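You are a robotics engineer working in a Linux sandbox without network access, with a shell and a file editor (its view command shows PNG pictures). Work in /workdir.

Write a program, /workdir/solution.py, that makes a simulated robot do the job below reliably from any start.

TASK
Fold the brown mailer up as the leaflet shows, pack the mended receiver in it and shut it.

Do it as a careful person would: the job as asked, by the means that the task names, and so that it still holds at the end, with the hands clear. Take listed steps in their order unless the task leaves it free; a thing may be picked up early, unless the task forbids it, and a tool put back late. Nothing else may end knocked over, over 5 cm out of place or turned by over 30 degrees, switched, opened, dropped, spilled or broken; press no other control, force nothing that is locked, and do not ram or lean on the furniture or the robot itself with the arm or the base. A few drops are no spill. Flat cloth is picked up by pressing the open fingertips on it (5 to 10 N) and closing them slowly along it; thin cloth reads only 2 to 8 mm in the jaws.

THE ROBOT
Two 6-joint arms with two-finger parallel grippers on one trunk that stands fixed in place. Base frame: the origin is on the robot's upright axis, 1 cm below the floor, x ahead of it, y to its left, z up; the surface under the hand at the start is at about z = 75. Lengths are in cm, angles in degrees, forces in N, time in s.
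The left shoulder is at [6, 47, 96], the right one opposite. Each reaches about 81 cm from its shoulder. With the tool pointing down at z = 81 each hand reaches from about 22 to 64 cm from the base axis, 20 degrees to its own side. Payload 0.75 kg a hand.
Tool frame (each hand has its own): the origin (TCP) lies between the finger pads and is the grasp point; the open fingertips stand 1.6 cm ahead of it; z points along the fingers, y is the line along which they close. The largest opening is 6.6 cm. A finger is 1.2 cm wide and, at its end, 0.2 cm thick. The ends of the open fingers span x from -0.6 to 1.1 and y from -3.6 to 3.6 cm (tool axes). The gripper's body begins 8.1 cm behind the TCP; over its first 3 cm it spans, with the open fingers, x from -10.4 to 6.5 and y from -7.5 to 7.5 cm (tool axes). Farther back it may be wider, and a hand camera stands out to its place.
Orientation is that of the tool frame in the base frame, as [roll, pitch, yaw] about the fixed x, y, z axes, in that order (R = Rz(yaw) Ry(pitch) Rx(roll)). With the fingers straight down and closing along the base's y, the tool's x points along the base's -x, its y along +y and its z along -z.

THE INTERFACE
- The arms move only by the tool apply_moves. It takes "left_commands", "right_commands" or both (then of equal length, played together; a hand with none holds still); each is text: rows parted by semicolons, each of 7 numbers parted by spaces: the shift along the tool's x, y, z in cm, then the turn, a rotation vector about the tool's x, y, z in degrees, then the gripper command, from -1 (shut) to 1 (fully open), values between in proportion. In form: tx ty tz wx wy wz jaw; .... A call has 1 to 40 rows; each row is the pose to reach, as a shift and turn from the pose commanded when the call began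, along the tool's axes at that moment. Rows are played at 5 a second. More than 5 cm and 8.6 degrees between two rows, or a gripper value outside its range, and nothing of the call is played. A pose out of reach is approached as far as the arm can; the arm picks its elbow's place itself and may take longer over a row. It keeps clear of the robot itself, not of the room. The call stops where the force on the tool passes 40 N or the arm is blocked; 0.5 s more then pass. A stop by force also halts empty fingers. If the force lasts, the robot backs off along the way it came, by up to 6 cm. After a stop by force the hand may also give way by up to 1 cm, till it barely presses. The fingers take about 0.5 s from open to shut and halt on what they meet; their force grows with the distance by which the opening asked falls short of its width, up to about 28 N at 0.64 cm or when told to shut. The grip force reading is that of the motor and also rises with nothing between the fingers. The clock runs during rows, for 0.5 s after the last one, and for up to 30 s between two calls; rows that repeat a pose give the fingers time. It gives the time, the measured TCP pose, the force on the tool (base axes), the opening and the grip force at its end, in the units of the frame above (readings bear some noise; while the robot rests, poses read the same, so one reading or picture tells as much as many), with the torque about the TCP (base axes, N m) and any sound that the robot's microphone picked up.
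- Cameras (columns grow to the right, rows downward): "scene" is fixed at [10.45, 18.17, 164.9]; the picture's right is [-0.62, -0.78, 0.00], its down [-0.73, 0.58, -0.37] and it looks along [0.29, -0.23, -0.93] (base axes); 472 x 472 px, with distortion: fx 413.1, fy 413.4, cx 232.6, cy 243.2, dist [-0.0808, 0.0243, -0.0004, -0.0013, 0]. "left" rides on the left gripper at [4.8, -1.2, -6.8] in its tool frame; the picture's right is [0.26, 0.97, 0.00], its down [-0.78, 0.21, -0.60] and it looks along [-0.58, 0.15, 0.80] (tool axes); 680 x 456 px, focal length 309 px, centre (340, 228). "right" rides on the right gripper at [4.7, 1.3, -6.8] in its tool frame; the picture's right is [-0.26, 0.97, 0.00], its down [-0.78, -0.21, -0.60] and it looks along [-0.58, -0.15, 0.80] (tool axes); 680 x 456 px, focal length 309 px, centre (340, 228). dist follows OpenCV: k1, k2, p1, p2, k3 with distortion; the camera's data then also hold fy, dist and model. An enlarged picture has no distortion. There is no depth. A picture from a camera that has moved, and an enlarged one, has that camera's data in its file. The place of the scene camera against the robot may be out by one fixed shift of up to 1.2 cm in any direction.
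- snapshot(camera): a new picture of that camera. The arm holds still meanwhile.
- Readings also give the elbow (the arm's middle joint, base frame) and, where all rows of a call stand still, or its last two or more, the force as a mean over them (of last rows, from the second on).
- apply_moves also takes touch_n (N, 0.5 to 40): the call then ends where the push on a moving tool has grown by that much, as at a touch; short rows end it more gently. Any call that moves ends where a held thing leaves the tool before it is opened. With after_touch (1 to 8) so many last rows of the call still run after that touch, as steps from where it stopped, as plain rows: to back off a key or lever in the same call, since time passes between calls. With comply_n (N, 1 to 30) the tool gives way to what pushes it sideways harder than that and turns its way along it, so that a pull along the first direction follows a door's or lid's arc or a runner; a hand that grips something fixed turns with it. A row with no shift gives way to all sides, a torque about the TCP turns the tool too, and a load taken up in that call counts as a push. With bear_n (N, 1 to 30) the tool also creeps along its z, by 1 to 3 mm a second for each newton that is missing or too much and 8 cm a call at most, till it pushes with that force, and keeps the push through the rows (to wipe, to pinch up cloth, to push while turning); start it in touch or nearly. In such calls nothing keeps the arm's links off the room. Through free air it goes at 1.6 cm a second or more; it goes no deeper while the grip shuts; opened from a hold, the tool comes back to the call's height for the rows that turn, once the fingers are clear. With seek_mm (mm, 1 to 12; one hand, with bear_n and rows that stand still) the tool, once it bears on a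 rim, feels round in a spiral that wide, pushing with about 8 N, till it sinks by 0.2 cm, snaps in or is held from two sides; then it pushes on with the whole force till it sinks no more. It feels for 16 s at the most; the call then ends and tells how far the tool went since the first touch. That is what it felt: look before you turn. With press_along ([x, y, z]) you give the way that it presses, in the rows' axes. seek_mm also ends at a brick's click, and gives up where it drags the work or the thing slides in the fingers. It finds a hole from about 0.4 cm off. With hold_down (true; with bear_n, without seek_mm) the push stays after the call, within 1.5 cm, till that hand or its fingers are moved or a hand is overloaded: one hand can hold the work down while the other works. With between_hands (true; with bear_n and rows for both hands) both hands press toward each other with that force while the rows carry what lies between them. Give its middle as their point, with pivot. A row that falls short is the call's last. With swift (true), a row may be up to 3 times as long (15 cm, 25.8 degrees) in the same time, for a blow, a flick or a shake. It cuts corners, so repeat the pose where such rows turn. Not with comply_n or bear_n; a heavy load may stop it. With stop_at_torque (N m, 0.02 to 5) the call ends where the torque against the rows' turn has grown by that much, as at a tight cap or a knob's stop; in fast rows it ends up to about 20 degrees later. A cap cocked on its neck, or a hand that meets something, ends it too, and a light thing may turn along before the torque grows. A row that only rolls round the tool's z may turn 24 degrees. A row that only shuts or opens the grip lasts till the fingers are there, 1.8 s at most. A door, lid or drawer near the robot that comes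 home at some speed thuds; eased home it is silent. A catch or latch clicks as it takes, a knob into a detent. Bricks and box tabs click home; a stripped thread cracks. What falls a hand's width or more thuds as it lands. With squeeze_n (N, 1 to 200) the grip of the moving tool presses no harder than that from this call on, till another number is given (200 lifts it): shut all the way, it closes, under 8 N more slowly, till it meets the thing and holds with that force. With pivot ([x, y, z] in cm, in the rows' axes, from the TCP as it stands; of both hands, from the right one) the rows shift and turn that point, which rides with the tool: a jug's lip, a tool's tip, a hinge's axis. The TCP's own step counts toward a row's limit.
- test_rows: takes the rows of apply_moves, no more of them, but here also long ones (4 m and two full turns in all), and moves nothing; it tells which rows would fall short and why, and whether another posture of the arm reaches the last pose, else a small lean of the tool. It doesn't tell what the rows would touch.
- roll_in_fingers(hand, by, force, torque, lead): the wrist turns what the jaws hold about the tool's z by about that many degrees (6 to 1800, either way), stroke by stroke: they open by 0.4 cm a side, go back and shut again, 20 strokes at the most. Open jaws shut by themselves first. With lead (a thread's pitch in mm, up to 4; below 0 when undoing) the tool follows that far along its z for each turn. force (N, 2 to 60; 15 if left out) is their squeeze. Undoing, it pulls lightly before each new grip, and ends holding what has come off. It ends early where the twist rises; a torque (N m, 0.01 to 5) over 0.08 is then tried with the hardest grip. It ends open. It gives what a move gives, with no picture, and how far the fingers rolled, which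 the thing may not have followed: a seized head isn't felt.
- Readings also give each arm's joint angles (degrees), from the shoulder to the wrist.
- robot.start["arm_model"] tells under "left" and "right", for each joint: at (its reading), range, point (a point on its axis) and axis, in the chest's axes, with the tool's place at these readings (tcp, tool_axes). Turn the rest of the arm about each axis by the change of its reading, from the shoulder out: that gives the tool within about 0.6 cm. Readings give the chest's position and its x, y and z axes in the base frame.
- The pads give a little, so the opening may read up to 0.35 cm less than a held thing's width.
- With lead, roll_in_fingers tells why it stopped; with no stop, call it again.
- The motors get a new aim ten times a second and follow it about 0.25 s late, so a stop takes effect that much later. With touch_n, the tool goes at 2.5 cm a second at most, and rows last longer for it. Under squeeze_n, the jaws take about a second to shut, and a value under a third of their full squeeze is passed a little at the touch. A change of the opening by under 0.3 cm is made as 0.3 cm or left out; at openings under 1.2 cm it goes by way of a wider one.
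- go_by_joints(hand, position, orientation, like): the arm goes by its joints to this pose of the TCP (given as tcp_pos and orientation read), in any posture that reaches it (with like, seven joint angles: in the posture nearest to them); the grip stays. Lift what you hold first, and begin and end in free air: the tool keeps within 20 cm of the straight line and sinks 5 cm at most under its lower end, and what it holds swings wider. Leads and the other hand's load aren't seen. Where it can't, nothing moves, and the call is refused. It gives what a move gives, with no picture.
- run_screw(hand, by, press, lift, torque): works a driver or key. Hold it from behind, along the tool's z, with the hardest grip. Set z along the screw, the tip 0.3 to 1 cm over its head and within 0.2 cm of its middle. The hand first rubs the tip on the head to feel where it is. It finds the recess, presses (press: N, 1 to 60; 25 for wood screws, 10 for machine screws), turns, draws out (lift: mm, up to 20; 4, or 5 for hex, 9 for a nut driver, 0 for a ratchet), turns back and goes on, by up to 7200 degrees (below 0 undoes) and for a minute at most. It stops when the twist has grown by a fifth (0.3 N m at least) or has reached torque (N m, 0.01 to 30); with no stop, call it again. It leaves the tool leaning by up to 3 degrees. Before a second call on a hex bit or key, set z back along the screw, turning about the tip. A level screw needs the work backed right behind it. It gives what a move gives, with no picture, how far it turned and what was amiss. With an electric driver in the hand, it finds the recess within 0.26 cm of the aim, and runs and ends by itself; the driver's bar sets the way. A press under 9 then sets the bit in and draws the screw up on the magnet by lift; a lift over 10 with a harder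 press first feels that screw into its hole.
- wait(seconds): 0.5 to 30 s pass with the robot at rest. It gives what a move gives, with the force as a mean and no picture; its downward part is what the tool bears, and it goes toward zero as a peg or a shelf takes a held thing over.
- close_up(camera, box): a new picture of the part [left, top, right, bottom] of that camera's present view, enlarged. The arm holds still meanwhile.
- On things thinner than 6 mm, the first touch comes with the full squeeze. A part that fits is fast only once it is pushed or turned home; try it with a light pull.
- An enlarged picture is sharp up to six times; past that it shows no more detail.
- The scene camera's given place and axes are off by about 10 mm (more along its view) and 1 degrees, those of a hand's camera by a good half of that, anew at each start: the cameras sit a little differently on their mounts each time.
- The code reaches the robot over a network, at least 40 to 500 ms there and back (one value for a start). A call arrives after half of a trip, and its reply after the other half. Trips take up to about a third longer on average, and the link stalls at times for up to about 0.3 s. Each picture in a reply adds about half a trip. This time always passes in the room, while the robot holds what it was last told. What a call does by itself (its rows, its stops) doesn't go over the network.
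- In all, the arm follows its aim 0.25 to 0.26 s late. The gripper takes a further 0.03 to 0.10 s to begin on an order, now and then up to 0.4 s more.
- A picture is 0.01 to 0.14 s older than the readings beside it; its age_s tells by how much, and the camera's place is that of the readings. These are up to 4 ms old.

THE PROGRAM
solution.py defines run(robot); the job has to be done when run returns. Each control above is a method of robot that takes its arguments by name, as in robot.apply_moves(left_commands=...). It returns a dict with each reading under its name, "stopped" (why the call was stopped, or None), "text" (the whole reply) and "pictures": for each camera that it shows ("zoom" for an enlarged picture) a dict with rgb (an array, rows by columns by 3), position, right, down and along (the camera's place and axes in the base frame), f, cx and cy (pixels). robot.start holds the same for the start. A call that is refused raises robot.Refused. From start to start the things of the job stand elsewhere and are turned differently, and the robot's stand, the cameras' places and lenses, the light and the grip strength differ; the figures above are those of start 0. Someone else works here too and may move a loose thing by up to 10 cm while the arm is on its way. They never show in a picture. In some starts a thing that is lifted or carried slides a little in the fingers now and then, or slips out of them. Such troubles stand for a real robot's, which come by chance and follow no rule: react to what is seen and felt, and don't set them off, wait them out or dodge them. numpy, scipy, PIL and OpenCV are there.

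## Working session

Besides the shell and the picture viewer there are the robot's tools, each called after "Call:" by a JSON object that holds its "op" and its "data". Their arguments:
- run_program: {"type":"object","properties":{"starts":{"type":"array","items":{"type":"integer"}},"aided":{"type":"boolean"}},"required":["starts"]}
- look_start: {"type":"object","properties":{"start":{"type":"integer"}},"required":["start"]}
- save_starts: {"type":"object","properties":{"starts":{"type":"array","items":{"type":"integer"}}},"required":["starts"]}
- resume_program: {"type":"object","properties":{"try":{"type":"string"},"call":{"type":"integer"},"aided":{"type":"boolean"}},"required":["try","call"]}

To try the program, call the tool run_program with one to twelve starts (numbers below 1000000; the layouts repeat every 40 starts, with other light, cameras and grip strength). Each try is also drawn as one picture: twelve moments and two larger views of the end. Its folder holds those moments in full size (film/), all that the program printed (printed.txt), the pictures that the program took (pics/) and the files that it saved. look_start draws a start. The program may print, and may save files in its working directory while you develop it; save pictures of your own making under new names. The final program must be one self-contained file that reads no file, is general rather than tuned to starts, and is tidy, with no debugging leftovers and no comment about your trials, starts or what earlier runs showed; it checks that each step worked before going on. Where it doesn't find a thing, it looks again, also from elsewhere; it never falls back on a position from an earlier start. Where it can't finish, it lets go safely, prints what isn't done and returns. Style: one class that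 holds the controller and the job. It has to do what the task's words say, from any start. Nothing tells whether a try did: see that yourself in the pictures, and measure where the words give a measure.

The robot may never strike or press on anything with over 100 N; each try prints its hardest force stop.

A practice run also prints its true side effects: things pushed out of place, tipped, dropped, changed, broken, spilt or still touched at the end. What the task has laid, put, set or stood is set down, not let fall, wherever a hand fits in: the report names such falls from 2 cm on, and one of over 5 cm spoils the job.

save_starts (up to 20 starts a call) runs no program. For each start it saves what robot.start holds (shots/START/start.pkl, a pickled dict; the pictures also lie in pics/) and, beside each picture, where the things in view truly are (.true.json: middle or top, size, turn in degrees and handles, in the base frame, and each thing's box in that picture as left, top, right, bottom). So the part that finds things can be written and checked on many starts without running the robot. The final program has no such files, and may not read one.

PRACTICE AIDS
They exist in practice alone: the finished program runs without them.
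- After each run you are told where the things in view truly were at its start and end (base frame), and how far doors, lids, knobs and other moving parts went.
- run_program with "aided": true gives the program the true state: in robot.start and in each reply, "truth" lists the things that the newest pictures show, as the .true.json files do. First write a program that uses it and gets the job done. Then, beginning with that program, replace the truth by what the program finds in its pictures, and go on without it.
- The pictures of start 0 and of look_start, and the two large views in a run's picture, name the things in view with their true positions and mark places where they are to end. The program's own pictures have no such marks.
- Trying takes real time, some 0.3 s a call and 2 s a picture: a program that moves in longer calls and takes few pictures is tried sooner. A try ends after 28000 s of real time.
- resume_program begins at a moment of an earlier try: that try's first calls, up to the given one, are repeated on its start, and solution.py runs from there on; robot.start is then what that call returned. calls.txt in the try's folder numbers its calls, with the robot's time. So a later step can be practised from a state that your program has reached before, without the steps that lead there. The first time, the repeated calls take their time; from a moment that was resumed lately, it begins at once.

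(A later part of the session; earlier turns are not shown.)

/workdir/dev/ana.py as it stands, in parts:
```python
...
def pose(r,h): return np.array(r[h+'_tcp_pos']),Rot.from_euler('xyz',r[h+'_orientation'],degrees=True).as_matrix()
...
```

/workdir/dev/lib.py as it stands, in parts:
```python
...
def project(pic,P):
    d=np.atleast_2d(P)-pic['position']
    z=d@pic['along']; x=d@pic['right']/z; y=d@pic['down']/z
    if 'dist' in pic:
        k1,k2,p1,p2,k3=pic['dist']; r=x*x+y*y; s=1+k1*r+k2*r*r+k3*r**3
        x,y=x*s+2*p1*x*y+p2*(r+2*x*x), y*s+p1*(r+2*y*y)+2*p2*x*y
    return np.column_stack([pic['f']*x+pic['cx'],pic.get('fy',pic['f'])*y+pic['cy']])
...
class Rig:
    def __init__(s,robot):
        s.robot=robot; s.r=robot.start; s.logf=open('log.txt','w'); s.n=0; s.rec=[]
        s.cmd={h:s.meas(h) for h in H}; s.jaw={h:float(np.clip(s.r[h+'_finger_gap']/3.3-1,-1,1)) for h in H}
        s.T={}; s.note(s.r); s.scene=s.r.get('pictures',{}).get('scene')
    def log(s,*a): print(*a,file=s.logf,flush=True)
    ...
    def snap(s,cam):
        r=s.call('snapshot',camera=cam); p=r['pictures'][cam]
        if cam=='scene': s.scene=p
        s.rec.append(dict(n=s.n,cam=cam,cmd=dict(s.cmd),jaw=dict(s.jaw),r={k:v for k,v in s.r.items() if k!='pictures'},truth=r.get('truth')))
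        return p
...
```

```bash
mkdir -p /workdir/src && cd /workdir/src && cat > 1_head.py <<'E'
"""Folds the brown mailer, packs the mended receiver in it and shuts it.

Lengths are in cm, angles in degrees, forces in N. The work is planned in the mailer's own
frame: its origin lies on the table under the middle of the base panel, u runs to the right,
v toward the lid and z up. A hand's place is the point midway between its fingertips.
"""
import re

import cv2
import numpy as np
from scipy.ndimage import map_coordinates
from scipy.optimize import least_squares
from scipy.spatial.transform import Rotation

U, V, Z = np.eye(3)
HANDS = ('left', 'right')
SIDE = {'left': -1, 'right': 1}
OTHER = {'left': 'right', 'right': 'left'}

# The gripper, in tool axes.
OPEN = 6.6
TIP = np.array([0.28, 0, 1.6])
FINGER_OUTLINE = np.array([[1.427, 4.804, -1.51], [0.776, 3.514, 1.6], [0.776, 3.3, 1.6],
                           [-0.204, 3.3, 1.6], [-1.27, 3.582, -1.51]])

# The soft joints: sag and give in degrees per N m, the lag from friction in degrees.
SAG = np.array([0, 0.16, 0.12, 0.7, 0.7, 0])
GIVE = np.degrees(1 / np.array([43, 265, 227, 78, 37, 10.4]))
LAG = np.array([0.15, 0.3, 0.25, 0.17, 0.2, 0.17])
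LAG_PER_TORQUE = np.array([0, 0.08, 0.09, 0, 0, 0])
TRUNK_FRONT = 17.7

SQUARE = -90  # the mailer's yaw when its lid points straight away from the robot
CARD = 0.3
RECEIVER = np.array([4.4, 6.8, 2.4])
LID_HINGE = np.array([0, 5.15, 5.46])
LID_LENGTH = 9.94


def vec(*values):
    return np.array(values, float)


def unit(vector):
    return np.asarray(vector, float) / np.linalg.norm(vector)


def turn(axis, angle):
    return cv2.Rodrigues(unit(axis) * np.radians(angle))[0]


def radial(outward, angle):
    """The direction of a flap that pointed outward and has been raised by the angle."""
    return np.cos(np.radians(angle)) * outward + np.sin(np.radians(angle)) * Z


def tool_axes(along, closing):
    z = unit(along)
    y = unit(closing - z * (closing @ z))
    return np.column_stack([np.cross(y, z), y, z])


def lean(hand, out, forward=0, spin=0):
    """Tool axes with the wrist leaning out to its own side and forward toward the lid.

    At spin 0 the jaws close along v and the camera is on the hand's own side; at -90 they
    close along u and the camera is on the robot's side.
    """
    side = SIDE[hand]
    along = -vec(side * np.tan(np.radians(out)), np.tan(np.radians(forward)), 1)
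    return tool_axes(along, turn(Z, side * spin) @ (-side * V))


def way(at=None, axes=None, gap=None, finger=0, force=None, rows=1):
    """A waypoint; what is left out stays as it was. With a finger (+1, -1), at is its tip."""
    if finger:
        at = at - axes[:, 1] * finger * gap / 2
    if force is not None:
        force = force * np.ones(3)
    return {'pose': (at, axes, gap, force), 'rows': rows}


def blank_panels():
    """The flat blank: name -> (parent, a point on the hinge, the hinge's axis, outline)."""
    def across(half):
        return half + [(-u, v) for u, v in half[::-1] if u]

    def along(half):
        return half + [(u, -v) for u, v in half[::-1]]

    ear = [(7.99, 5.45), (12.25, 5.45), (12.68, 5.9), (12.68, 8.65), (10.2, 10.1), (7.99, 10.25)]
    wing = [(7.21, 10.65), (7.9, 10.8), (8.6, 11.15), (9.25, 11.65), (10.15, 12.65), (11, 13.95),
            (11.57, 15), (11.57, 18.25), (7.21, 19.85)]
    front = [(0, -9.35), (0.55, -9.5), (0.95, -9.9), (1.12, -10.45), (8, -10.45), (8, -5.15)]
    tuck = [(6.75, 20.4), (6.75, 22.95), (6.58, 23.8), (6.1, 24.5), (5.39, 24.98), (4.5, 25.15)]
    panels = {
        'base': (None, 0 * V, U, across([(8.32, -5.15), (8.32, 5.15)])),
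        'front': ('base', -5.15 * V, -U, across(front)),
        'back': ('base', 5.15 * V, U, across([(8, 5.15), (8, 10.46)])),
        'lid': ('back', 10.46 * V, U, across([(7.25, 10.46), (7.25, 20.4)])),
        'tuck': ('lid', 20.4 * V, U, across(tuck)),
    }
    for hand, side in SIDE.items():
        for name, parent, hinge, outline in (
                ('front ear', 'front', 7.99, [(u, -v) for u, v in ear[::-1]]),
                ('back ear', 'back', 7.99, ear),
                ('wing', 'lid', 7.21, wing),
                ('outer', 'base', 8.32, along([(8.32, -5.15), (8.85, -5.32), (13.63, -5.32)])),
                ('top', f'{hand} outer', 13.63, along([(13.63, -4.9), (14.31, -4.87)])),
                ('inner', f'{hand} top', 14.31,
                 along([(14.31, -4.87), (19.33, -4.57), (19.33, -1.15), (19.63, -0.8)]))):
            panels[f'{hand} {name}'] = (parent, side * hinge * U, -side * V,
                                        [(side * u, v) for u, v in outline][::side])
    return {name: (parent, hinge + CARD / 2 * Z, axis, np.array([(u, v, 0.0) for u, v in outline]))
            for name, (parent, hinge, axis, outline) in panels.items()}


PANELS = blank_panels()


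class MailerPacker:
    """The arms' controller, the cameras and the job."""

    def __init__(self, robot):
        self.robot = robot
        self.reading = robot.start
        self.origin, self.yaw = vec(35, 0, 74.5), SQUARE
        self.folds = dict.fromkeys(PANELS, 0.0)
        self.leaflet = None      # the line of its foot: x at y = 0, and slope
        self.table_side = None   # the line where the neighbouring table begins: y at x = 0, and slope
        self.arm_errors = {hand: np.zeros(18) for hand in HANDS}
        self.mounts = {hand: self.nominal_mount(hand) for hand in HANDS}
        self.table_colour = {}
        self.command, self.aim, self.lag, self.loaded_joints = {}, {}, {}, {}
        self.carrying = False
        self.clicked = False
        self.sample_blank()

    # ---------------------------------------------------------------- the arms' model

    @staticmethod
    def forward(hand, joints):
        """The TCP, the tool's axes, and a point on and the axis of each joint."""
        side = SIDE[hand]
        shoulder = vec(6, -47 * side, 96)
        frames = [np.eye(3)]
        local = (side * Z, V, V, side * Z, V, side * Z)
        for axis, angle in zip(local, joints):
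            frames.append(frames[-1] @ turn(axis, angle))
        elbow = shoulder + frames[2] @ vec(5.955, 0, 30)
        wrist = elbow + 30 * frames[3][:, 2]
        return (wrist + 19.97 * frames[6][:, 2], frames[6],
                np.array([shoulder, shoulder, elbow, wrist, wrist, wrist]),
                np.array([frame @ axis for frame, axis in zip(frames, local)]))

    @staticmethod
    def inverse(hand, tcp, axes):
        side = SIDE[hand]
        wrist = tcp - 19.97 * axes[:, 2] - vec(6, -47 * side, 96)
        upper, offset = np.hypot(30, 5.955), np.arctan2(5.955, 30)
        cosine = (wrist @ wrist - upper ** 2 - 900) / (60 * upper)
        if abs(cosine) > 1:
            raise RuntimeError(f'the {hand} arm cannot reach that far')
        bend = np.arccos(cosine)
        pan, lift, elbow = np.degrees([
            np.arctan2(wrist[1], wrist[0]),
            np.arctan2(np.hypot(*wrist[:2]), wrist[2]) - offset
            - np.arctan2(30 * np.sin(bend), upper + 30 * cosine),
            bend + offset])
        rest = (turn(Z, pan) @ turn(V, lift + elbow)).T @ axes
        twist, nod, roll = np.degrees([np.arctan2(rest[1, 2], rest[0, 2]),
                                       np.arccos(np.clip(rest[2, 2], -1, 1)),
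                                       np.arctan2(rest[2, 1], -rest[2, 0])])
        return vec(side * pan, lift, elbow, side * twist, nod, side * roll)

    def statics(self, hand, joints):
        """The Jacobian at the TCP, and the torque of the arm's weight about each joint (N m)."""
        tcp, axes, points, joint_axes = self.forward(hand, joints)
        _, shoulder, elbow, wrist = points[:4]
        centres = np.array([shoulder, shoulder + 0.69 * (elbow - shoulder),
                            elbow + 0.45 * (wrist - elbow), elbow + 0.86 * (wrist - elbow),
                            wrist + axes @ vec(0, 0, 4.7), wrist + axes @ vec(-1.5, 0, 10.5)])
        carried = np.triu(np.ones((6, 6))) * vec(0, 0.79, 0.32, 0.41, 0.12, 0.6)
        levers = carried @ centres - carried.sum(1)[:, None] * points
        weight = 0.0981 * (levers[:, 0] * joint_axes[:, 1] - levers[:, 1] * joint_axes[:, 0])
        return np.vstack([np.cross(joint_axes, tcp - points).T, joint_axes.T]), weight

    @staticmethod
    def with_errors(errors, tcp, axes, jacobian, weight):
        """Applies an arm's errors: joint offsets, tool shift, tool turn, bending under weight."""
        change = jacobian @ np.radians(errors[:6] + errors[12:] * weight)
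        axes = cv2.Rodrigues(change[3:])[0] @ axes
        return tcp + change[:3] + axes @ errors[6:9], axes @ cv2.Rodrigues(np.radians(errors[9:12]))[0]

    def true_pose(self, hand, tcp, axes):
        """Where the tool truly is when the motors read this pose."""
        statics = self.statics(hand, self.inverse(hand, tcp, axes))
        return self.with_errors(self.arm_errors[hand], tcp, axes, *statics)

    def joints_for(self, hand, at, axes):
        """The motor angles that truly bring the fingertips to a pose in the mailer's frame."""
        goal_axes = self.rotation() @ axes
        goal = self.to_base(at) - goal_axes @ TIP
        tcp, axes = goal, goal_axes
        for _ in range(2):
            true_tcp, true_axes = self.true_pose(hand, tcp, axes)
            tcp, axes = tcp + goal - true_tcp, goal_axes @ true_axes.T @ axes
        return self.inverse(hand, tcp, axes)

    def read_pose(self, hand):
        axes = Rotation.from_euler('xyz', self.reading[f'{hand}_orientation'], degrees=True)
        return vec(*self.reading[f'{hand}_tcp_pos']), axes.as_matrix()

    def fingertips(self, hand):
        """The hand's true pose in the mailer's frame."""
        tcp, axes = self.true_pose(hand, *self.read_pose(hand))
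        return self.to_mailer(tcp + axes @ TIP), self.rotation().T @ axes

    def gap(self, hand):
        return self.reading[f'{hand}_finger_gap']

    @staticmethod
    def hand_parts(hand, gap):
        """The corners of fingers, rail, camera, bracket and wrist, from the fingertips."""
        def block(xs, ys, zs):
            return np.array([(x, y, z) for x in xs for y in ys for z in zs], float) - TIP

        finger = np.vstack([block((-0.2, 0.78), (0, 0.21), (1.6,)),
                            block((-2, 1.85), (0.46, 2.3), (-3.6,)),
                            block((-2.65, 2.7), (0.6, 2.6), (-5, -7.6))]) + gap / 2 * V
        lens = 1.4 * SIDE[hand]
        return [finger, finger * vec(1, -1, 1),
                block((-3.2, 2), (-7.5, 7.5), (-8.1, -10.8)),
                block((4.2, 6.5), (lens - 1.1, lens + 1.1), (-7, -9.4)),
                block((-11, -5.5), (-2.4, 2.4), (-10.5, -15)),
                block((-3, 3), (-3, 3), (-10.8, -22))]

    def room_for(self, hand, at, axes, gap):
        """Roughly how many cm a pose in the base frame keeps from joint stops and fixed things."""
        try:
            pan, _, elbow, twist, nod, roll = self.inverse(hand, at - axes @ TIP, axes)
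        except RuntimeError:
            return -10
        x, y, z = (np.vstack(self.hand_parts(hand, gap)) @ axes.T + at - self.origin[2] * Z).T
        return min((70 - pan) / 2, (elbow - 18) / 6, (172 - abs(twist)) / 5, (nod - 9) / 3,
                   (172 - abs(roll)) / 5,
                   np.maximum(x - TRUNK_FRONT, z - 15).min(),
                   (self.leaflet_x(y) + 0.27 * z - x).min(),
                   np.maximum(y - self.side_y(x) + 4, z - 8).min())

    # ---------------------------------------------------------------- the mailer's frame

    def rotation(self):
        return turn(Z, self.yaw)

    def to_base(self, points):
        return points @ self.rotation().T + self.origin

    def to_mailer(self, points):
        return (points - self.origin) @ self.rotation()

    def squared(self):
        """Turns what is meant square to the robot into the mailer's frame."""
        return turn(Z, SQUARE - self.yaw)

    def leaflet_x(self, y):
        return self.leaflet[0] + self.leaflet[1] * y

    def side_y(self, x):
        return self.table_side[0] + self.table_side[1] * x

    def reframe(self, x, y, yaw, z=None):
        """Puts the mailer's frame elsewhere; the hands' aims stay where they are in the room."""
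        places = {hand: self.to_base(aim[0]) for hand, aim in self.aim.items()}
        change = turn(Z, self.yaw - yaw)
        self.origin, self.yaw = vec(x, y, self.origin[2] if z is None else z), yaw
        for hand, (_, axes, gap, force) in self.aim.items():
            self.aim[hand] = (self.to_mailer(places[hand]), change @ axes, gap, change @ force)

    # ---------------------------------------------------------------- moving

    def call(self, control, **arguments):
        reply = getattr(self.robot, control)(**arguments)
        if 'left_tcp_pos' in reply:
            self.reading = reply
        self.clicked |= bool(re.search(r'heard:.*click', reply['text']))
        return reply

    def set_command(self, hand, tcp, axes):
        """Rows count from the commanded pose, which a stop changes: this makes it known again."""
        angles = Rotation.from_matrix(axes).as_euler('xyz', degrees=True)
        try:
            self.call('go_by_joints', hand=hand, position=tcp.tolist(), orientation=angles.tolist())
            self.command[hand] = (tcp, axes)
        except self.robot.Refused:
            self.command[hand] = self.read_pose(hand)

    def take_over(self):
        """Goes on from wherever the hands are."""
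        for hand in HANDS:
            self.set_command(hand, *self.read_pose(hand))
            self.aim[hand] = (*self.fingertips(hand), min(self.gap(hand), OPEN), np.zeros(3))
            self.lag[hand] = np.zeros(6)
            self.loaded_joints[hand] = self.inverse(hand, *self.read_pose(hand))

    def play(self, rows, **options):
        """Plays each hand's rows of (TCP, axes, gap), given in the base frame."""
        count, done = len(next(iter(rows.values()))), 0
        while done < count:
            commands = {}
            for hand, poses in rows.items():
                start, frame = self.command[hand]
                numbers = [(*(tcp - start) @ frame,
                            *Rotation.from_matrix(frame.T @ axes).as_rotvec(degrees=True),
                            np.clip(2 * gap / OPEN - 1, -1, 1))
                           for tcp, axes, gap in poses[done:done + 40]]
                commands[f'{hand}_commands'] = ';'.join(
                    ' '.join(f'{number:.4f}' for number in row) for row in numbers)
            reply = self.call('apply_moves', **commands, **options)
            stopped = reply['stopped'] or ''
            # Card that snaps between the fingers is reported like a loss of the held thing.
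            card_snapped = 'left the tool' in stopped and not self.carrying
            if stopped and not card_snapped or 'out of reach' in reply['text']:
                self.take_over()
                raise RuntimeError(stopped or 'a pose was out of reach')
            done = min(count, done + (int(re.search(r'row (\d+)', stopped)[1]) if stopped else 40))
            for hand, poses in rows.items():
                self.command[hand] = poses[done - 1][:2]
            if card_snapped:
                for hand in HANDS:
                    self.set_command(hand, *self.command[hand])

    def interpolate(self, ways, step, swing):
        """Cuts the hands' waypoints into rows of (place, axes, gap, force), easing in at the end."""
        rows = {hand: [] for hand in ways}
        starts = {hand: self.aim[hand] for hand in ways}
        legs = max(map(len, ways.values()))
        for leg in range(legs):
            ends, turns, count, longest = {}, {}, 1, 0
            for hand, points in ways.items():
                point, start = points[min(leg, len(points) - 1)], starts[hand]
                end = ends[hand] = [old if new is None else new for old, new in zip(start, point['pose'])]
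                turns[hand] = Rotation.from_matrix(start[1].T @ end[1]).as_rotvec()
                longest = max(longest, np.linalg.norm(end[0] - start[0]))
                count = max(count, point['rows'], longest / step, abs(end[2] - start[2]) / 1.65,
                            np.degrees(np.linalg.norm(turns[hand])) / swing,
                            np.linalg.norm(end[3] - start[3]) / 3)
            count = int(np.ceil(count - 1e-6))
            easing = count - vec(0.45, 0.2, 0.07) if leg == legs - 1 and longest > 0.9 * count else []
            for share in np.r_[1:count, easing, count] / count:
                for hand in ways:
                    at, _, gap, force = (old + (new - old) * share
                                         for old, new in zip(starts[hand], ends[hand]))
                    axes = starts[hand][1] @ cv2.Rodrigues(turns[hand] * share)[0]
                    rows[hand].append((at, axes, gap, force))
            starts = ends
        return rows

    def compensate(self, hand, at, axes, gap, force, resting):
        """The command that makes the soft arm reach a pose and push there with the force."""
        joints = self.joints_for(hand, at, axes)
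        jacobian, weight = self.statics(hand, joints)
        wrench = np.r_[self.rotation() @ force, self.rotation() @ np.cross(axes @ TIP, force)] / 100
        loaded = joints + GIVE * (jacobian.T @ wrench)
        if not resting:
            self.lag[hand] = np.clip(self.lag[hand] + (loaded - self.loaded_joints[hand]) / 0.05, -1, 1)
        self.loaded_joints[hand] = loaded
        lag = self.lag[hand] * (LAG + LAG_PER_TORQUE * abs(weight))
        return (*self.forward(hand, loaded - SAG * weight + lag)[:2], gap)

    def move_both(self, ways, step=1.5, swing=6.0, dwell=1, resting=None, **options):
        """Takes the hands through their waypoints, by at most step cm and swing degrees a row."""
        rows = self.interpolate(ways, step, swing)
        commands = {hand: [self.compensate(hand, *row, hand == resting) for row in poses + poses[-1:] * dwell]
                    for hand, poses in rows.items()}
        self.aim.update({hand: poses[-1] for hand, poses in rows.items()})
        self.play(commands, **options)

    def move(self, hand, *points, **options):
        """Moves one hand; if the other holds the mailer down, it braces against the push."""
        other = OTHER[hand]
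        bearing = self.aim[other][3][2]
        ways = {hand: points}
        if bearing < -5:
            pushes = [point['pose'][3] for point in points]
            ways[other] = [way() if push is None else way(force=vec(*-0.8 * push[:2], bearing))
                           for push in pushes]
        self.move_both(ways, resting=other, **options)

    def backed_off(self, hand, distance):
        at, axes = self.aim[hand][:2]
        return way(at - distance * axes[:, 2])

    def stand_by(self, *hands):
        """Takes free hands to where their cameras overlook the mailer from the sides."""
        self.move_both({hand: [way(self.squared() @ vec(19 * SIDE[hand], -1, 18),
                                   self.squared() @ lean(hand, -5), OPEN, force=0)]
                        for hand in hands}, step=3, swing=7.5, dwell=2)

E
cat > 2_vision.py <<'E'
    # ---------------------------------------------------------------- cameras

    @staticmethod
    def nominal_mount(hand):
        """A hand camera in tool axes; a camera's axes are its right, down and along."""
        side = SIDE[hand]
        along, right = unit([-0.5764, -0.153 * side, 0.8027]), vec(-0.256 * side, 0.9667, 0)
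        return {'position': vec(4.77, 1.28 * side, -6.78), 'axes': tool_axes(along, np.cross(along, right))}

    @staticmethod
    def project(view, points):
        x, y, depth = ((points - view['position']) @ view['axes']).T
        depth = np.maximum(depth, 0.5)
        x, y = x / depth, y / depth
        if 'dist' in view:
            k1, k2, p1, p2, k3 = view['dist']
            r2 = np.minimum(x * x + y * y, 1.5)
            scale = 1 + k1 * r2 + k2 * r2 ** 2 + k3 * r2 ** 3
            x, y = (x * scale + 2 * p1 * x * y + p2 * (r2 + 2 * x * x),
                    y * scale + 2 * p2 * x * y + p1 * (r2 + 2 * y * y))
        return np.array([view['f'] * x + view['cx'] - 0.5,
                         view.get('fy', view['f']) * y + view['cy'] - 0.5]).T

    @staticmethod
    def nudged(view, change):
        """The view with its camera shifted and turned by six numbers."""
        return {**view, 'position': view['position'] + change[:3],
                'axes': view['axes'] @ cv2.Rodrigues(np.radians(change[3:]))[0]}

    @staticmethod
    def sample(image, pixels, outside=0.0):
        return map_coordinates(image, [pixels[..., 1], pixels[..., 0]], order=1, cval=outside)

    def on_level(self, view, pixels, height):
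        """Where the rays through the pixels meet a level that high over the table."""
        rays = np.stack([(pixels[..., 0] + 0.5 - view['cx']) / view['f'],
                         (pixels[..., 1] + 0.5 - view['cy']) / view['f'],
                         np.ones(pixels.shape[:-1])], -1) @ view['axes'].T
        drop = view['position'][2] - self.origin[2] - height
        return view['position'] + rays * drop / np.maximum(-rays[..., 2:], 1e-3)

    def place_camera(self, view):
        hand = view['camera']
        tcp, axes = self.true_pose(hand, *view['read pose'])
        view.update(position=tcp + axes @ self.mounts[hand]['position'], axes=axes @ self.mounts[hand]['axes'])

    def snapshot(self, camera):
        """A picture with its camera's place and its maps of brightness and of warmth of colour."""
        view = dict(self.call('snapshot', camera=camera)['pictures'][camera], camera=camera)
        view['axes'] = np.column_stack([view['right'], view['down'], view['along']])
        if camera in HANDS:
            view['read pose'] = self.read_pose(camera)
            self.place_camera(view)
        return self.with_colours(view)

    @staticmethod
    def with_colours(view):
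        red, green, blue = cv2.split(cv2.GaussianBlur(view['rgb'].astype(np.float32), (0, 0), 0.7))
        unclipped = np.where(red > 248, np.maximum(red, 0.95 * green * green / (blue + 1)), red)
        view['bright'] = (red + green + blue) / 3
        view['warm'] = (unclipped - blue) / (unclipped + blue + 12)
        return view

    def classes(self, view):
        """Soft masks of what looks like card, and of what is lit and looks unlike it."""
        warm, bright = self.table_colour.get(view['camera'], (-0.04, np.percentile(view['bright'], 65)))
        card = np.clip((view['warm'] - warm - 0.12) / 0.08, 0, 1)
        light = view['bright'] / bright
        return card * np.clip((light - 0.2) / 0.1, 0, 1), (1 - card) * np.clip((light - 0.3) / 0.25, 0, 1)

    def table_grid(self, spacing):
        """Points on the table: rows run along x, columns along y."""
        x, y = np.meshgrid(np.arange(-10, 85, spacing), np.arange(-55, 60, spacing), indexing='ij')
        return np.stack([x, y, np.full(x.shape, self.origin[2])], -1)

    # ---------------------------------------------------------------- the flat blank as a gauge

    def sample_blank(self):
        """Draws a map of the blank's panels and spreads points along their edges."""
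        self.panel_map = np.full((1200, 1200), -1, np.int32)
        points, tangents, owners = [], [], []
        for index, (_, _, _, outline) in enumerate(PANELS.values()):
            cv2.fillPoly(self.panel_map, [np.int32(np.round(20 * outline[:, 1::-1] + 600))], index)
            for start, end in zip(outline, np.roll(outline, -1, 0)):
                count = int(np.linalg.norm(end - start) / 0.6)
                points += [start + (end - start) * (i + 0.5) / count for i in range(count)]
                tangents += [unit(end - start)] * count
                owners += [index] * count
        self.edges = np.array(points), np.array(tangents), np.array(owners)
        free = self.panel_at(self.edges[0] + 0.6 * np.cross(tangents, Z)) < 0
        self.rim = self.edges[0][free] + CARD * Z, self.edges[1][free]

    def panel_at(self, points):
        cells = np.clip(20 * points[..., :2] + 600.5, 0, 1199).astype(int)
        return self.panel_map[cells[..., 0], cells[..., 1]]

    def find_blank(self, views):
        """Matches the blank's shape to the table as seen from above; tells how well it fits."""
        grid, evidence = self.table_grid(0.5), 0
        for view in views:
            card, other = self.classes(view)
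            trust = 1 if view['camera'] == 'scene' else 0.4
            evidence = evidence + trust * self.sample(card - other, self.project(view, grid))
        span = np.arange(-30, 30.1, 0.5)
        patch = np.stack(np.meshgrid(span, span, [0.0], indexing='ij'), -1)[:, :, 0]
        matches = []
        for yaw in range(SQUARE - 180, SQUARE + 180, 3):
            shape = np.float32(self.panel_at(patch @ turn(Z, yaw)) >= 0)
            around = cv2.dilate(shape, cv2.getStructuringElement(cv2.MORPH_ELLIPSE, (15, 15))) - shape
            scores = cv2.matchTemplate(np.float32(np.clip(evidence, -1, 1)),
                                       shape / shape.sum() - around / around.sum(), cv2.TM_CCORR)
            row, column = np.unravel_index(scores.argmax(), scores.shape)
            matches.append((scores.max() / 2, *grid[row + 60, column + 60, :2], yaw))
        score, x, y, yaw = max(matches)
        if score > 0.35:
            self.reframe(x, y, yaw)
        return score > 0.35

    def outline_in(self, view, points, tangents):
        """An outline's pixels, and the direction to its left in the picture."""
        pixels = self.project(view, points)
        along = self.project(view, points + 0.02 * tangents) - pixels
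        return pixels, along[:, ::-1] * (-1, 1) / (np.linalg.norm(along, axis=1)[:, None] + 1e-9)

    def best_shift(self, image, pixels, normals, reach, width):
        """The shift in the picture at which the image rises most across the outline."""
        span = np.arange(-reach, reach + 1, 2)
        shifts = np.stack(np.meshgrid(span, span), -1).reshape(-1, 1, 2)
        rise = (self.sample(image, pixels + shifts + width * normals, np.nan)
                - self.sample(image, pixels + shifts - width * normals, np.nan))
        return shifts[np.nansum(np.clip(rise, -0.6, 0.6), 1).argmax(), 0]

    @staticmethod
    def peaks(strength, preference, offsets):
        """Each row's preferred peak, to a fraction of a pixel, and its preference."""
        rows, best = np.arange(len(strength)), preference.argmax(1)
        inner = np.clip(best, 1, len(offsets) - 2)
        before, at, after = (strength[rows, inner + i] for i in (-1, 0, 1))
        fraction = np.clip(0.25 * (before - after) / np.minimum(before - 2 * at + after, -1e-3), -0.5, 0.5)
        return offsets[inner] + fraction, preference[rows, best] * (best == inner)

    def fit_camera(self, view, points, found, normals, start, stiffness, tolerance):
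        def misfit(change):
            across = ((self.project(self.nudged(view, change), points) - found) * normals).sum(1)
            return np.r_[across, change * stiffness]
        return least_squares(misfit, start, loss='cauchy', f_scale=tolerance, max_nfev=15)

    def fit_mount(self, hand, views):
        """Finds how a hand camera sits from the outline of its own open fingers."""
        bright = np.max([view['bright'] for view in views], 0)
        camera = {**views[0], **self.nominal_mount(hand)}
        points, tangents = [], []
        for finger in (1, -1):
            corners = FINGER_OUTLINE * vec(1, finger, 1)
            for start, end in zip(corners[[0, 2, 3]], corners[[1, 3, 4]]):
                points += [start + (end - start) * share for share in np.linspace(0.1, 0.9, 13)]
                tangents += [unit(end - start) * finger] * 13
        points, tangents, change = np.array(points), np.array(tangents), np.zeros(6)
        for search, reach in ((70, 6), (10, 5), (0, 4), (0, 3)):
            pixels, normals = self.outline_in(self.nudged(camera, change), points, tangents)
            for finger in np.split(np.arange(len(points)), 2):
                pixels[finger] += self.best_shift(np.log(bright + 8), pixels[finger], normals[finger], search, 3)
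            offsets = np.arange(-reach, reach + 0.1, 0.5)
            across = self.sample(bright, pixels[:, None] + offsets[:, None] * normals[:, None], np.nan)
            rise = np.nan_to_num(across[:, 3:] - across[:, :-3])
            offset, strength = self.peaks(rise, rise, offsets[:-3] + 0.75)
            good = strength > 10
            found = pixels + offset[:, None] * normals
            change = self.fit_camera(camera, points[good], found[good], normals[good], change, 1, 1 + search).x
        fitted = self.nudged(camera, change)
        self.mounts[hand] = {'position': fitted['position'], 'axes': fitted['axes']}

    def gauge_camera(self, view):
        """A camera's pose in the mailer's frame, from the flat blank's rim, with its weights."""
        points, tangents = self.to_base(self.rim[0]), self.rim[1] @ self.rotation().T
        card, other = self.classes(view)
        shift = self.best_shift(np.where(card + other > 0.5, other - card, np.nan),
                                *self.outline_in(view, points[::2], tangents[::2]), 60, 7)
        change = np.r_[0, 0, 0, np.degrees(vec(shift[1], -shift[0], 0) / view['f']) * 0.85]
        tint = view['warm'] * view['bright']
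        for reach in (30, 20, 12, 8, 5, 3, 3):
            pixels, normals = self.outline_in(self.nudged(view, change), points, tangents)
            offsets = np.arange(-reach - 3, reach + 3.1, 0.5)
            across = pixels[:, None] + offsets[:, None] * normals[:, None]
            tints = self.sample(tint, across)
            fall = tints[:, 4:-8] - tints[:, 8:-4]
            is_rim = (self.sample(card, across[:, :-12]) > 0.5) & (self.sample(other, across[:, 12:]) > 0.3)
            offset, strength = self.peaks(fall, fall * is_rim / (1 + (offsets[6:-6] / reach) ** 2), offsets[6:-6])
            good = strength > 3
            if good.sum() < 50:
                return None
            found = pixels + offset[:, None] * normals
            fit = self.fit_camera(view, points[good], found[good], normals[good], change,
                                  np.repeat([0.08, 0.016], 3) * reach, reach / 5)
            change = fit.x
        if np.median(abs(fit.fun)) > 0.45:
            return None
        spread = 2 * np.linalg.pinv(fit.jac.T @ fit.jac) + np.diag(np.repeat([0.04, 0.1], 3) ** 2)
        fitted = self.nudged(view, change)
        return (self.to_mailer(fitted['position']), self.rotation().T @ fitted['axes'],
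                np.linalg.inv(np.linalg.cholesky(spread)))

    def fit_arms(self, views):
        """Solves for both arms' errors and the blank's pose; tells whether the views agree."""
        gauged = []
        for view in views:
            self.place_camera(view)
            hand, measured = view['camera'], self.gauge_camera(view)
            if measured:
                statics = self.statics(hand, self.inverse(hand, *view['read pose']))
                gauged.append((hand, (*view['read pose'], *statics), *measured))
        usual = np.tile(np.repeat([1.5, 0.15, 0.5, 0.3], [6, 3, 3, 6]), 2)

        def misfit(values):
            errors, rotation = dict(zip(HANDS, np.split(values[4:], 2))), turn(Z, values[3])
            misfits = []
            for hand, arm, position, axes, weights in gauged:
                tcp, tool = self.with_errors(errors[hand], *arm)
                shift = tcp + tool @ self.mounts[hand]['position'] - values[:3] - rotation @ position
                twist = Rotation.from_matrix((rotation @ axes).T @ tool @ self.mounts[hand]['axes'])
                misfits += list(weights @ np.r_[shift, twist.as_rotvec(degrees=True)])
            return np.r_[misfits, values[4:] / usual]

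        start = np.concatenate([self.origin, [self.yaw], *self.arm_errors.values()])
        fit = least_squares(misfit, start, loss='soft_l1', f_scale=2, max_nfev=25)
        self.arm_errors = dict(zip(HANDS, np.split(fit.x[4:], 2)))
        self.reframe(*fit.x[[0, 1, 3, 2]])
        agreeing = [hand for (hand, *_), rest in zip(gauged, fit.fun[:-36].reshape(-1, 6))
                    if np.linalg.norm(rest) < 8]
        return min(map(agreeing.count, HANDS)) >= 6

    def note_table_colour(self, views):
        around = self.to_base(self.rim[0] + 4 * np.cross(self.rim[1], Z))
        for camera in {view['camera'] for view in views}:
            colours = []
            for view in (view for view in views if view['camera'] == camera):
                pixels = self.project(view, around)
                pixels = pixels[self.sample(self.classes(view)[1], pixels) > 0.6]
                colours += zip(self.sample(view['warm'], pixels), self.sample(view['bright'], pixels))
            if len(colours) > 20:
                self.table_colour[camera] = np.median(colours, 0)

    def survey_table(self, views):
        """Finds the foot of the leaflet behind and the seam to the wooden table on the right."""
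        grid, layers = self.table_grid(0.25), []
        for view in views:
            self.place_camera(view)
            warm, bright = self.table_colour[view['camera']]
            unlike = np.maximum((view['warm'] - warm) / 0.09, np.log((view['bright'] + 1) / bright) / 0.4)
            unlike = np.where(view['bright'] > 0.55 * bright, np.clip(unlike, 0, 1), np.nan)
            layers.append(self.sample(unlike, self.project(view, grid), np.nan))
        seen = np.isfinite(layers).sum(0)
        unlike = np.where(seen > 0, np.nansum(layers, 0) / np.maximum(seen, 1), np.nan)
        unlike[cv2.dilate(np.uint8(self.panel_at(self.to_mailer(grid)) >= 0), np.ones((5, 5))) > 0] = np.nan

        def border(outward, sideways, distances, span):
            best = (0, 0, 0)
            for slope in np.tan(np.radians(np.arange(-12, 12.1, 1))):
                points = (np.add.outer(distances, slope * (span - span.mean()))[..., None] * outward
                          + span[:, None] * sideways)
                strips = self.sample(unlike, 4 * (points - grid[0, 0])[..., 1::-1], np.nan)
                rise = sum(np.nansum(strips[4 + i:len(strips) - 4 + i] - strips[4 - i:-4 - i], 1) for i in (1, 2, 4))
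                rise = (rise / 3 - 0.5 * np.nansum(strips[:-8], 1)) / len(span)
                best = max(best, (rise.max(), distances[4 + rise.argmax()] - slope * span.mean(), slope))
            if best[0] < 0.12:
                raise RuntimeError('the free part of the table could not be made out')
            return outward.sum() * vec(*best[1:])

        self.table_side = border(-V, U, np.arange(5, 54, 0.25), np.arange(26, 58, 0.5))
        self.leaflet = border(U, V, np.arange(48, 80, 0.25), self.side_y(60) + np.arange(21, 55, 0.5))

    # ---------------------------------------------------------------- following the folds

    def weigh(self, view, thing, other):
        """Adds to a view what a shape gains by covering a pixel, and its edges at two scales."""
        unsure = cv2.morphologyEx(np.uint8(view['bright'] < 0.2 * self.table_colour[view['camera']][1]),
                                  cv2.MORPH_OPEN, np.ones((7, 7)))
        for hand in HANDS:
            at, axes = self.fingertips(hand)
            parts = self.hand_parts(hand, self.gap(hand))
            for part in parts[:2] if hand == view['camera'] else parts:
                corners = self.project(view, self.to_base(part @ axes.T + at))
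                cv2.fillConvexPoly(unsure, cv2.convexHull(np.int32(corners)), 1)
        view['clear'] = np.float32(1 - cv2.dilate(unsure, np.ones((9, 9))))
        view['gain'] = np.float32((thing - other) * view['clear'])
        view['slopes'] = {}
        for blur in (1, 3):
            layers = cv2.GaussianBlur(cv2.merge([np.log(view['bright'] + 10), 2 * view['warm']]), (0, 0), blur)
            across, down = (cv2.Sobel(layers, -1, *order) * blur / 8 for order in ((1, 0), (0, 1)))
            view['slopes'][blur] = cv2.merge([(across * across).sum(2), (across * down).sum(2),
                                              (down * down).sum(2), view['clear']])
        return view

    def mailer_view(self, view):
        card, other = self.classes(view)
        height, width = card.shape
        x, y, _ = self.on_level(view, np.stack(np.meshgrid(range(width), range(height)), -1), 0).transpose(2, 0, 1)
        on_table = (x < self.leaflet_x(y) - 0.5) & (y > self.side_y(x) + 0.5) & (y < self.side_y(x) + 75)
        return self.weigh(view, card * np.where(on_table, 1, 0.1), other)

    @staticmethod
    def panel_frames(folds):
        """Each panel's rotation and shift from the flat blank."""
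        frames = {None: (np.eye(3), np.zeros(3))}
        for name, (parent, hinge, axis, _) in PANELS.items():
            rotation, shift = frames[parent]
            fold = turn(axis, folds[name])
            frames[name] = (rotation @ fold, shift + rotation @ (hinge - fold @ hinge))
        return tuple(np.array(part) for part in zip(*(frames[name] for name in PANELS)))

    def shape_score(self, view, polygons, points, tangents, blur):
        """How well a shape covers the right pixels and lays its edges on the picture's edges."""
        mask = np.zeros(view['gain'].shape, np.uint8)
        for polygon in polygons:
            cv2.fillPoly(mask, [np.int32(16 * polygon)], 1, shift=4)
        cover = cv2.mean(view['gain'], mask)[0] * cv2.countNonZero(mask)
        pixels = self.project(view, points)
        dx, dy = (self.project(view, points + 0.6 * tangents) - pixels).T
        xx, xy, yy, clear = cv2.remap(view['slopes'][blur], np.float32(pixels[None]), None, cv2.INTER_LINEAR)[0].T
        length = np.hypot(dx, dy) + 1e-6
        slope = np.sqrt(np.maximum(xx * dy * dy - 2 * xy * dx * dy + yy * dx * dx, 0)) / length
        return cover + 4 * (clear * length * (slope / (slope + 0.05) - 0.3)).sum()

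    def mailer_score(self, views, state, blur):
        rotations, shifts = self.panel_frames(state)
        placed = turn(Z, state['yaw'])
        rotations, shifts = placed @ rotations, shifts @ placed.T + vec(state['x'], state['y'], self.origin[2])
        flat, tangents, owners = (np.concatenate([part, part]) for part in self.edges)
        flat[len(flat) // 2:, 2] = CARD
        points = np.einsum('nij,nj->ni', rotations[owners], flat) + shifts[owners]
        tangents = np.einsum('nij,nj->ni', rotations[owners], tangents)
        faces = [(panel[3] + height * Z) @ rotation.T + shift
                 for panel, rotation, shift in zip(PANELS.values(), rotations, shifts) for height in (0.04, 0.26)]
        cuts = np.cumsum([len(face) for face in faces])[:-1]
        local = (points - shifts[:, None]) @ rotations
        score = 0
        for view in views:
            eye = (view['position'] - shifts[:, None]) @ rotations
            share = (CARD / 2 - eye[..., 2]) / (local[..., 2] - eye[..., 2] + 1e-9)
            crossed = self.panel_at(eye + share[..., None] * (local - eye)) == np.arange(len(PANELS))[:, None]
            shown = ~(crossed & (share > 0) & (share < 1)).any(0)
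            polygons = np.split(self.project(view, np.vstack(faces)), cuts)
            score += self.shape_score(view, polygons, points[shown], tangents[shown], blur)
        return score

    @staticmethod
    def climb(score, state, steps, scales):
        """Betters the state one value at a time, in ever finer steps."""
        for scale in scales:
            blur = 3 if scale > 1 else 1
            best = score(state, blur)
            for name, step in steps.items():
                for direction in (scale, -scale):
                    for stride in range(8):
                        trial = {**state, name: state[name] + direction * step}
                        value = score(trial, blur)
                        if value < best + 0.5:
                            break
                        state, best = trial, value
                    if stride:
                        break
        return state

    def fit_mailer(self, views, guesses):
        """The mailer's pose and folds; guesses holds lists of other folds that are worth a try."""
        def score(state, blur):
            return self.mailer_score(views, state, blur)

        state = {**self.folds, 'x': self.origin[0], 'y': self.origin[1], 'yaw': self.yaw}
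        steps = {'x': 0.15, 'y': 0.15, 'yaw': 0.8}
        for scales in ((4, 2), (2,)):
            for options in guesses:
                state = max([state] + [{**state, **option} for option in options], key=lambda s: score(s, 3))
            state = self.climb(score, state, steps, scales)
        steps.update({name: 2 for options in guesses for name in options[0]})
        return self.climb(score, state, steps, (2, 1, 0.5, 0.25))

    def look(self, *hinges, guesses=(), cameras=HANDS):
        """Measures where the mailer is, and how far the named hinges are folded."""
        views = [self.mailer_view(self.snapshot(camera)) for camera in cameras]
        guesses = [[{name: angle} for angle in range(-20, 125, 5)] for name in hinges] + list(guesses)
        state = self.fit_mailer(views, guesses)
        self.reframe(state['x'], state['y'], state['yaw'])
        self.folds = {name: state[name] for name in PANELS}

    # ---------------------------------------------------------------- finding the receiver

    def receiver_score(self, view, state, blur):
        rotation = turn(Z, state['yaw'])
        centre = vec(state['x'], state['y'], self.origin[2] + RECEIVER[2] / 2)
        signs = np.array([(x, y, z) for z in (1, -1) for x, y in ((1, 1), (-1, 1), (-1, -1), (1, -1))])
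        corners = signs * RECEIVER / 2 @ rotation.T + centre
        sides = np.roll(corners[:4], -1, 0) - corners[:4]
        points = np.vstack([corners[:4] + share * sides for share in np.linspace(0.1, 0.9, 9)])
        tangents = np.tile([unit(side) for side in sides], (9, 1))
        outline = cv2.convexHull(np.float32(self.project(view, corners)))
        return self.shape_score(view, [outline], points, tangents, blur), cv2.contourArea(outline)

    def spot_receiver(self, view):
        """The place and yaw of the blue thing of the receiver's size on this table, or None."""
        warm, bright = self.table_colour[view['camera']]
        blue = np.clip((warm - view['warm'] - 0.1) / 0.1, 0, 1)
        light = view['bright'] / bright
        count, blobs = cv2.connectedComponents(cv2.dilate(np.uint8(blue > 0.9), np.ones((5, 5))))
        found = []
        for label in range(1, count):
            pixels = np.argwhere((blobs == label) & (blue > 0.5))[:, ::-1]
            x, y, _ = self.on_level(view, (pixels.min(0) + pixels.max(0)) / 2, RECEIVER[2] / 2)
            if len(pixels) < 40 or not (10 < x < self.leaflet_x(y) + 12 and -6 < y - self.side_y(x) < 75):
                continue
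            thing = cv2.fillConvexPoly(np.zeros_like(blue), cv2.convexHull(np.int32(pixels)), 1)
            self.weigh(view, thing, (1 - thing) * np.clip((light - 0.3) / 0.4, 0, 1))

            def score(state, blur):
                return self.receiver_score(view, state, blur)[0]

            state = {'x': x, 'y': y}
            for scales in ((4, 2), (4, 2, 1, 0.5)):
                state = max(({**state, 'yaw': yaw} for yaw in range(0, 180, 10)), key=lambda s: score(s, 3))
                state = self.climb(score, state, {'x': 0.15, 'y': 0.15, 'yaw': 2}, scales)
            value, area = self.receiver_score(view, state, 1)
            found.append((value / max(area, thing.sum()), state['x'], state['y'], state['yaw']))
        return max(found)[1:] if found and max(found)[0] > 0.45 else None

E
```

```text
(no output)
```

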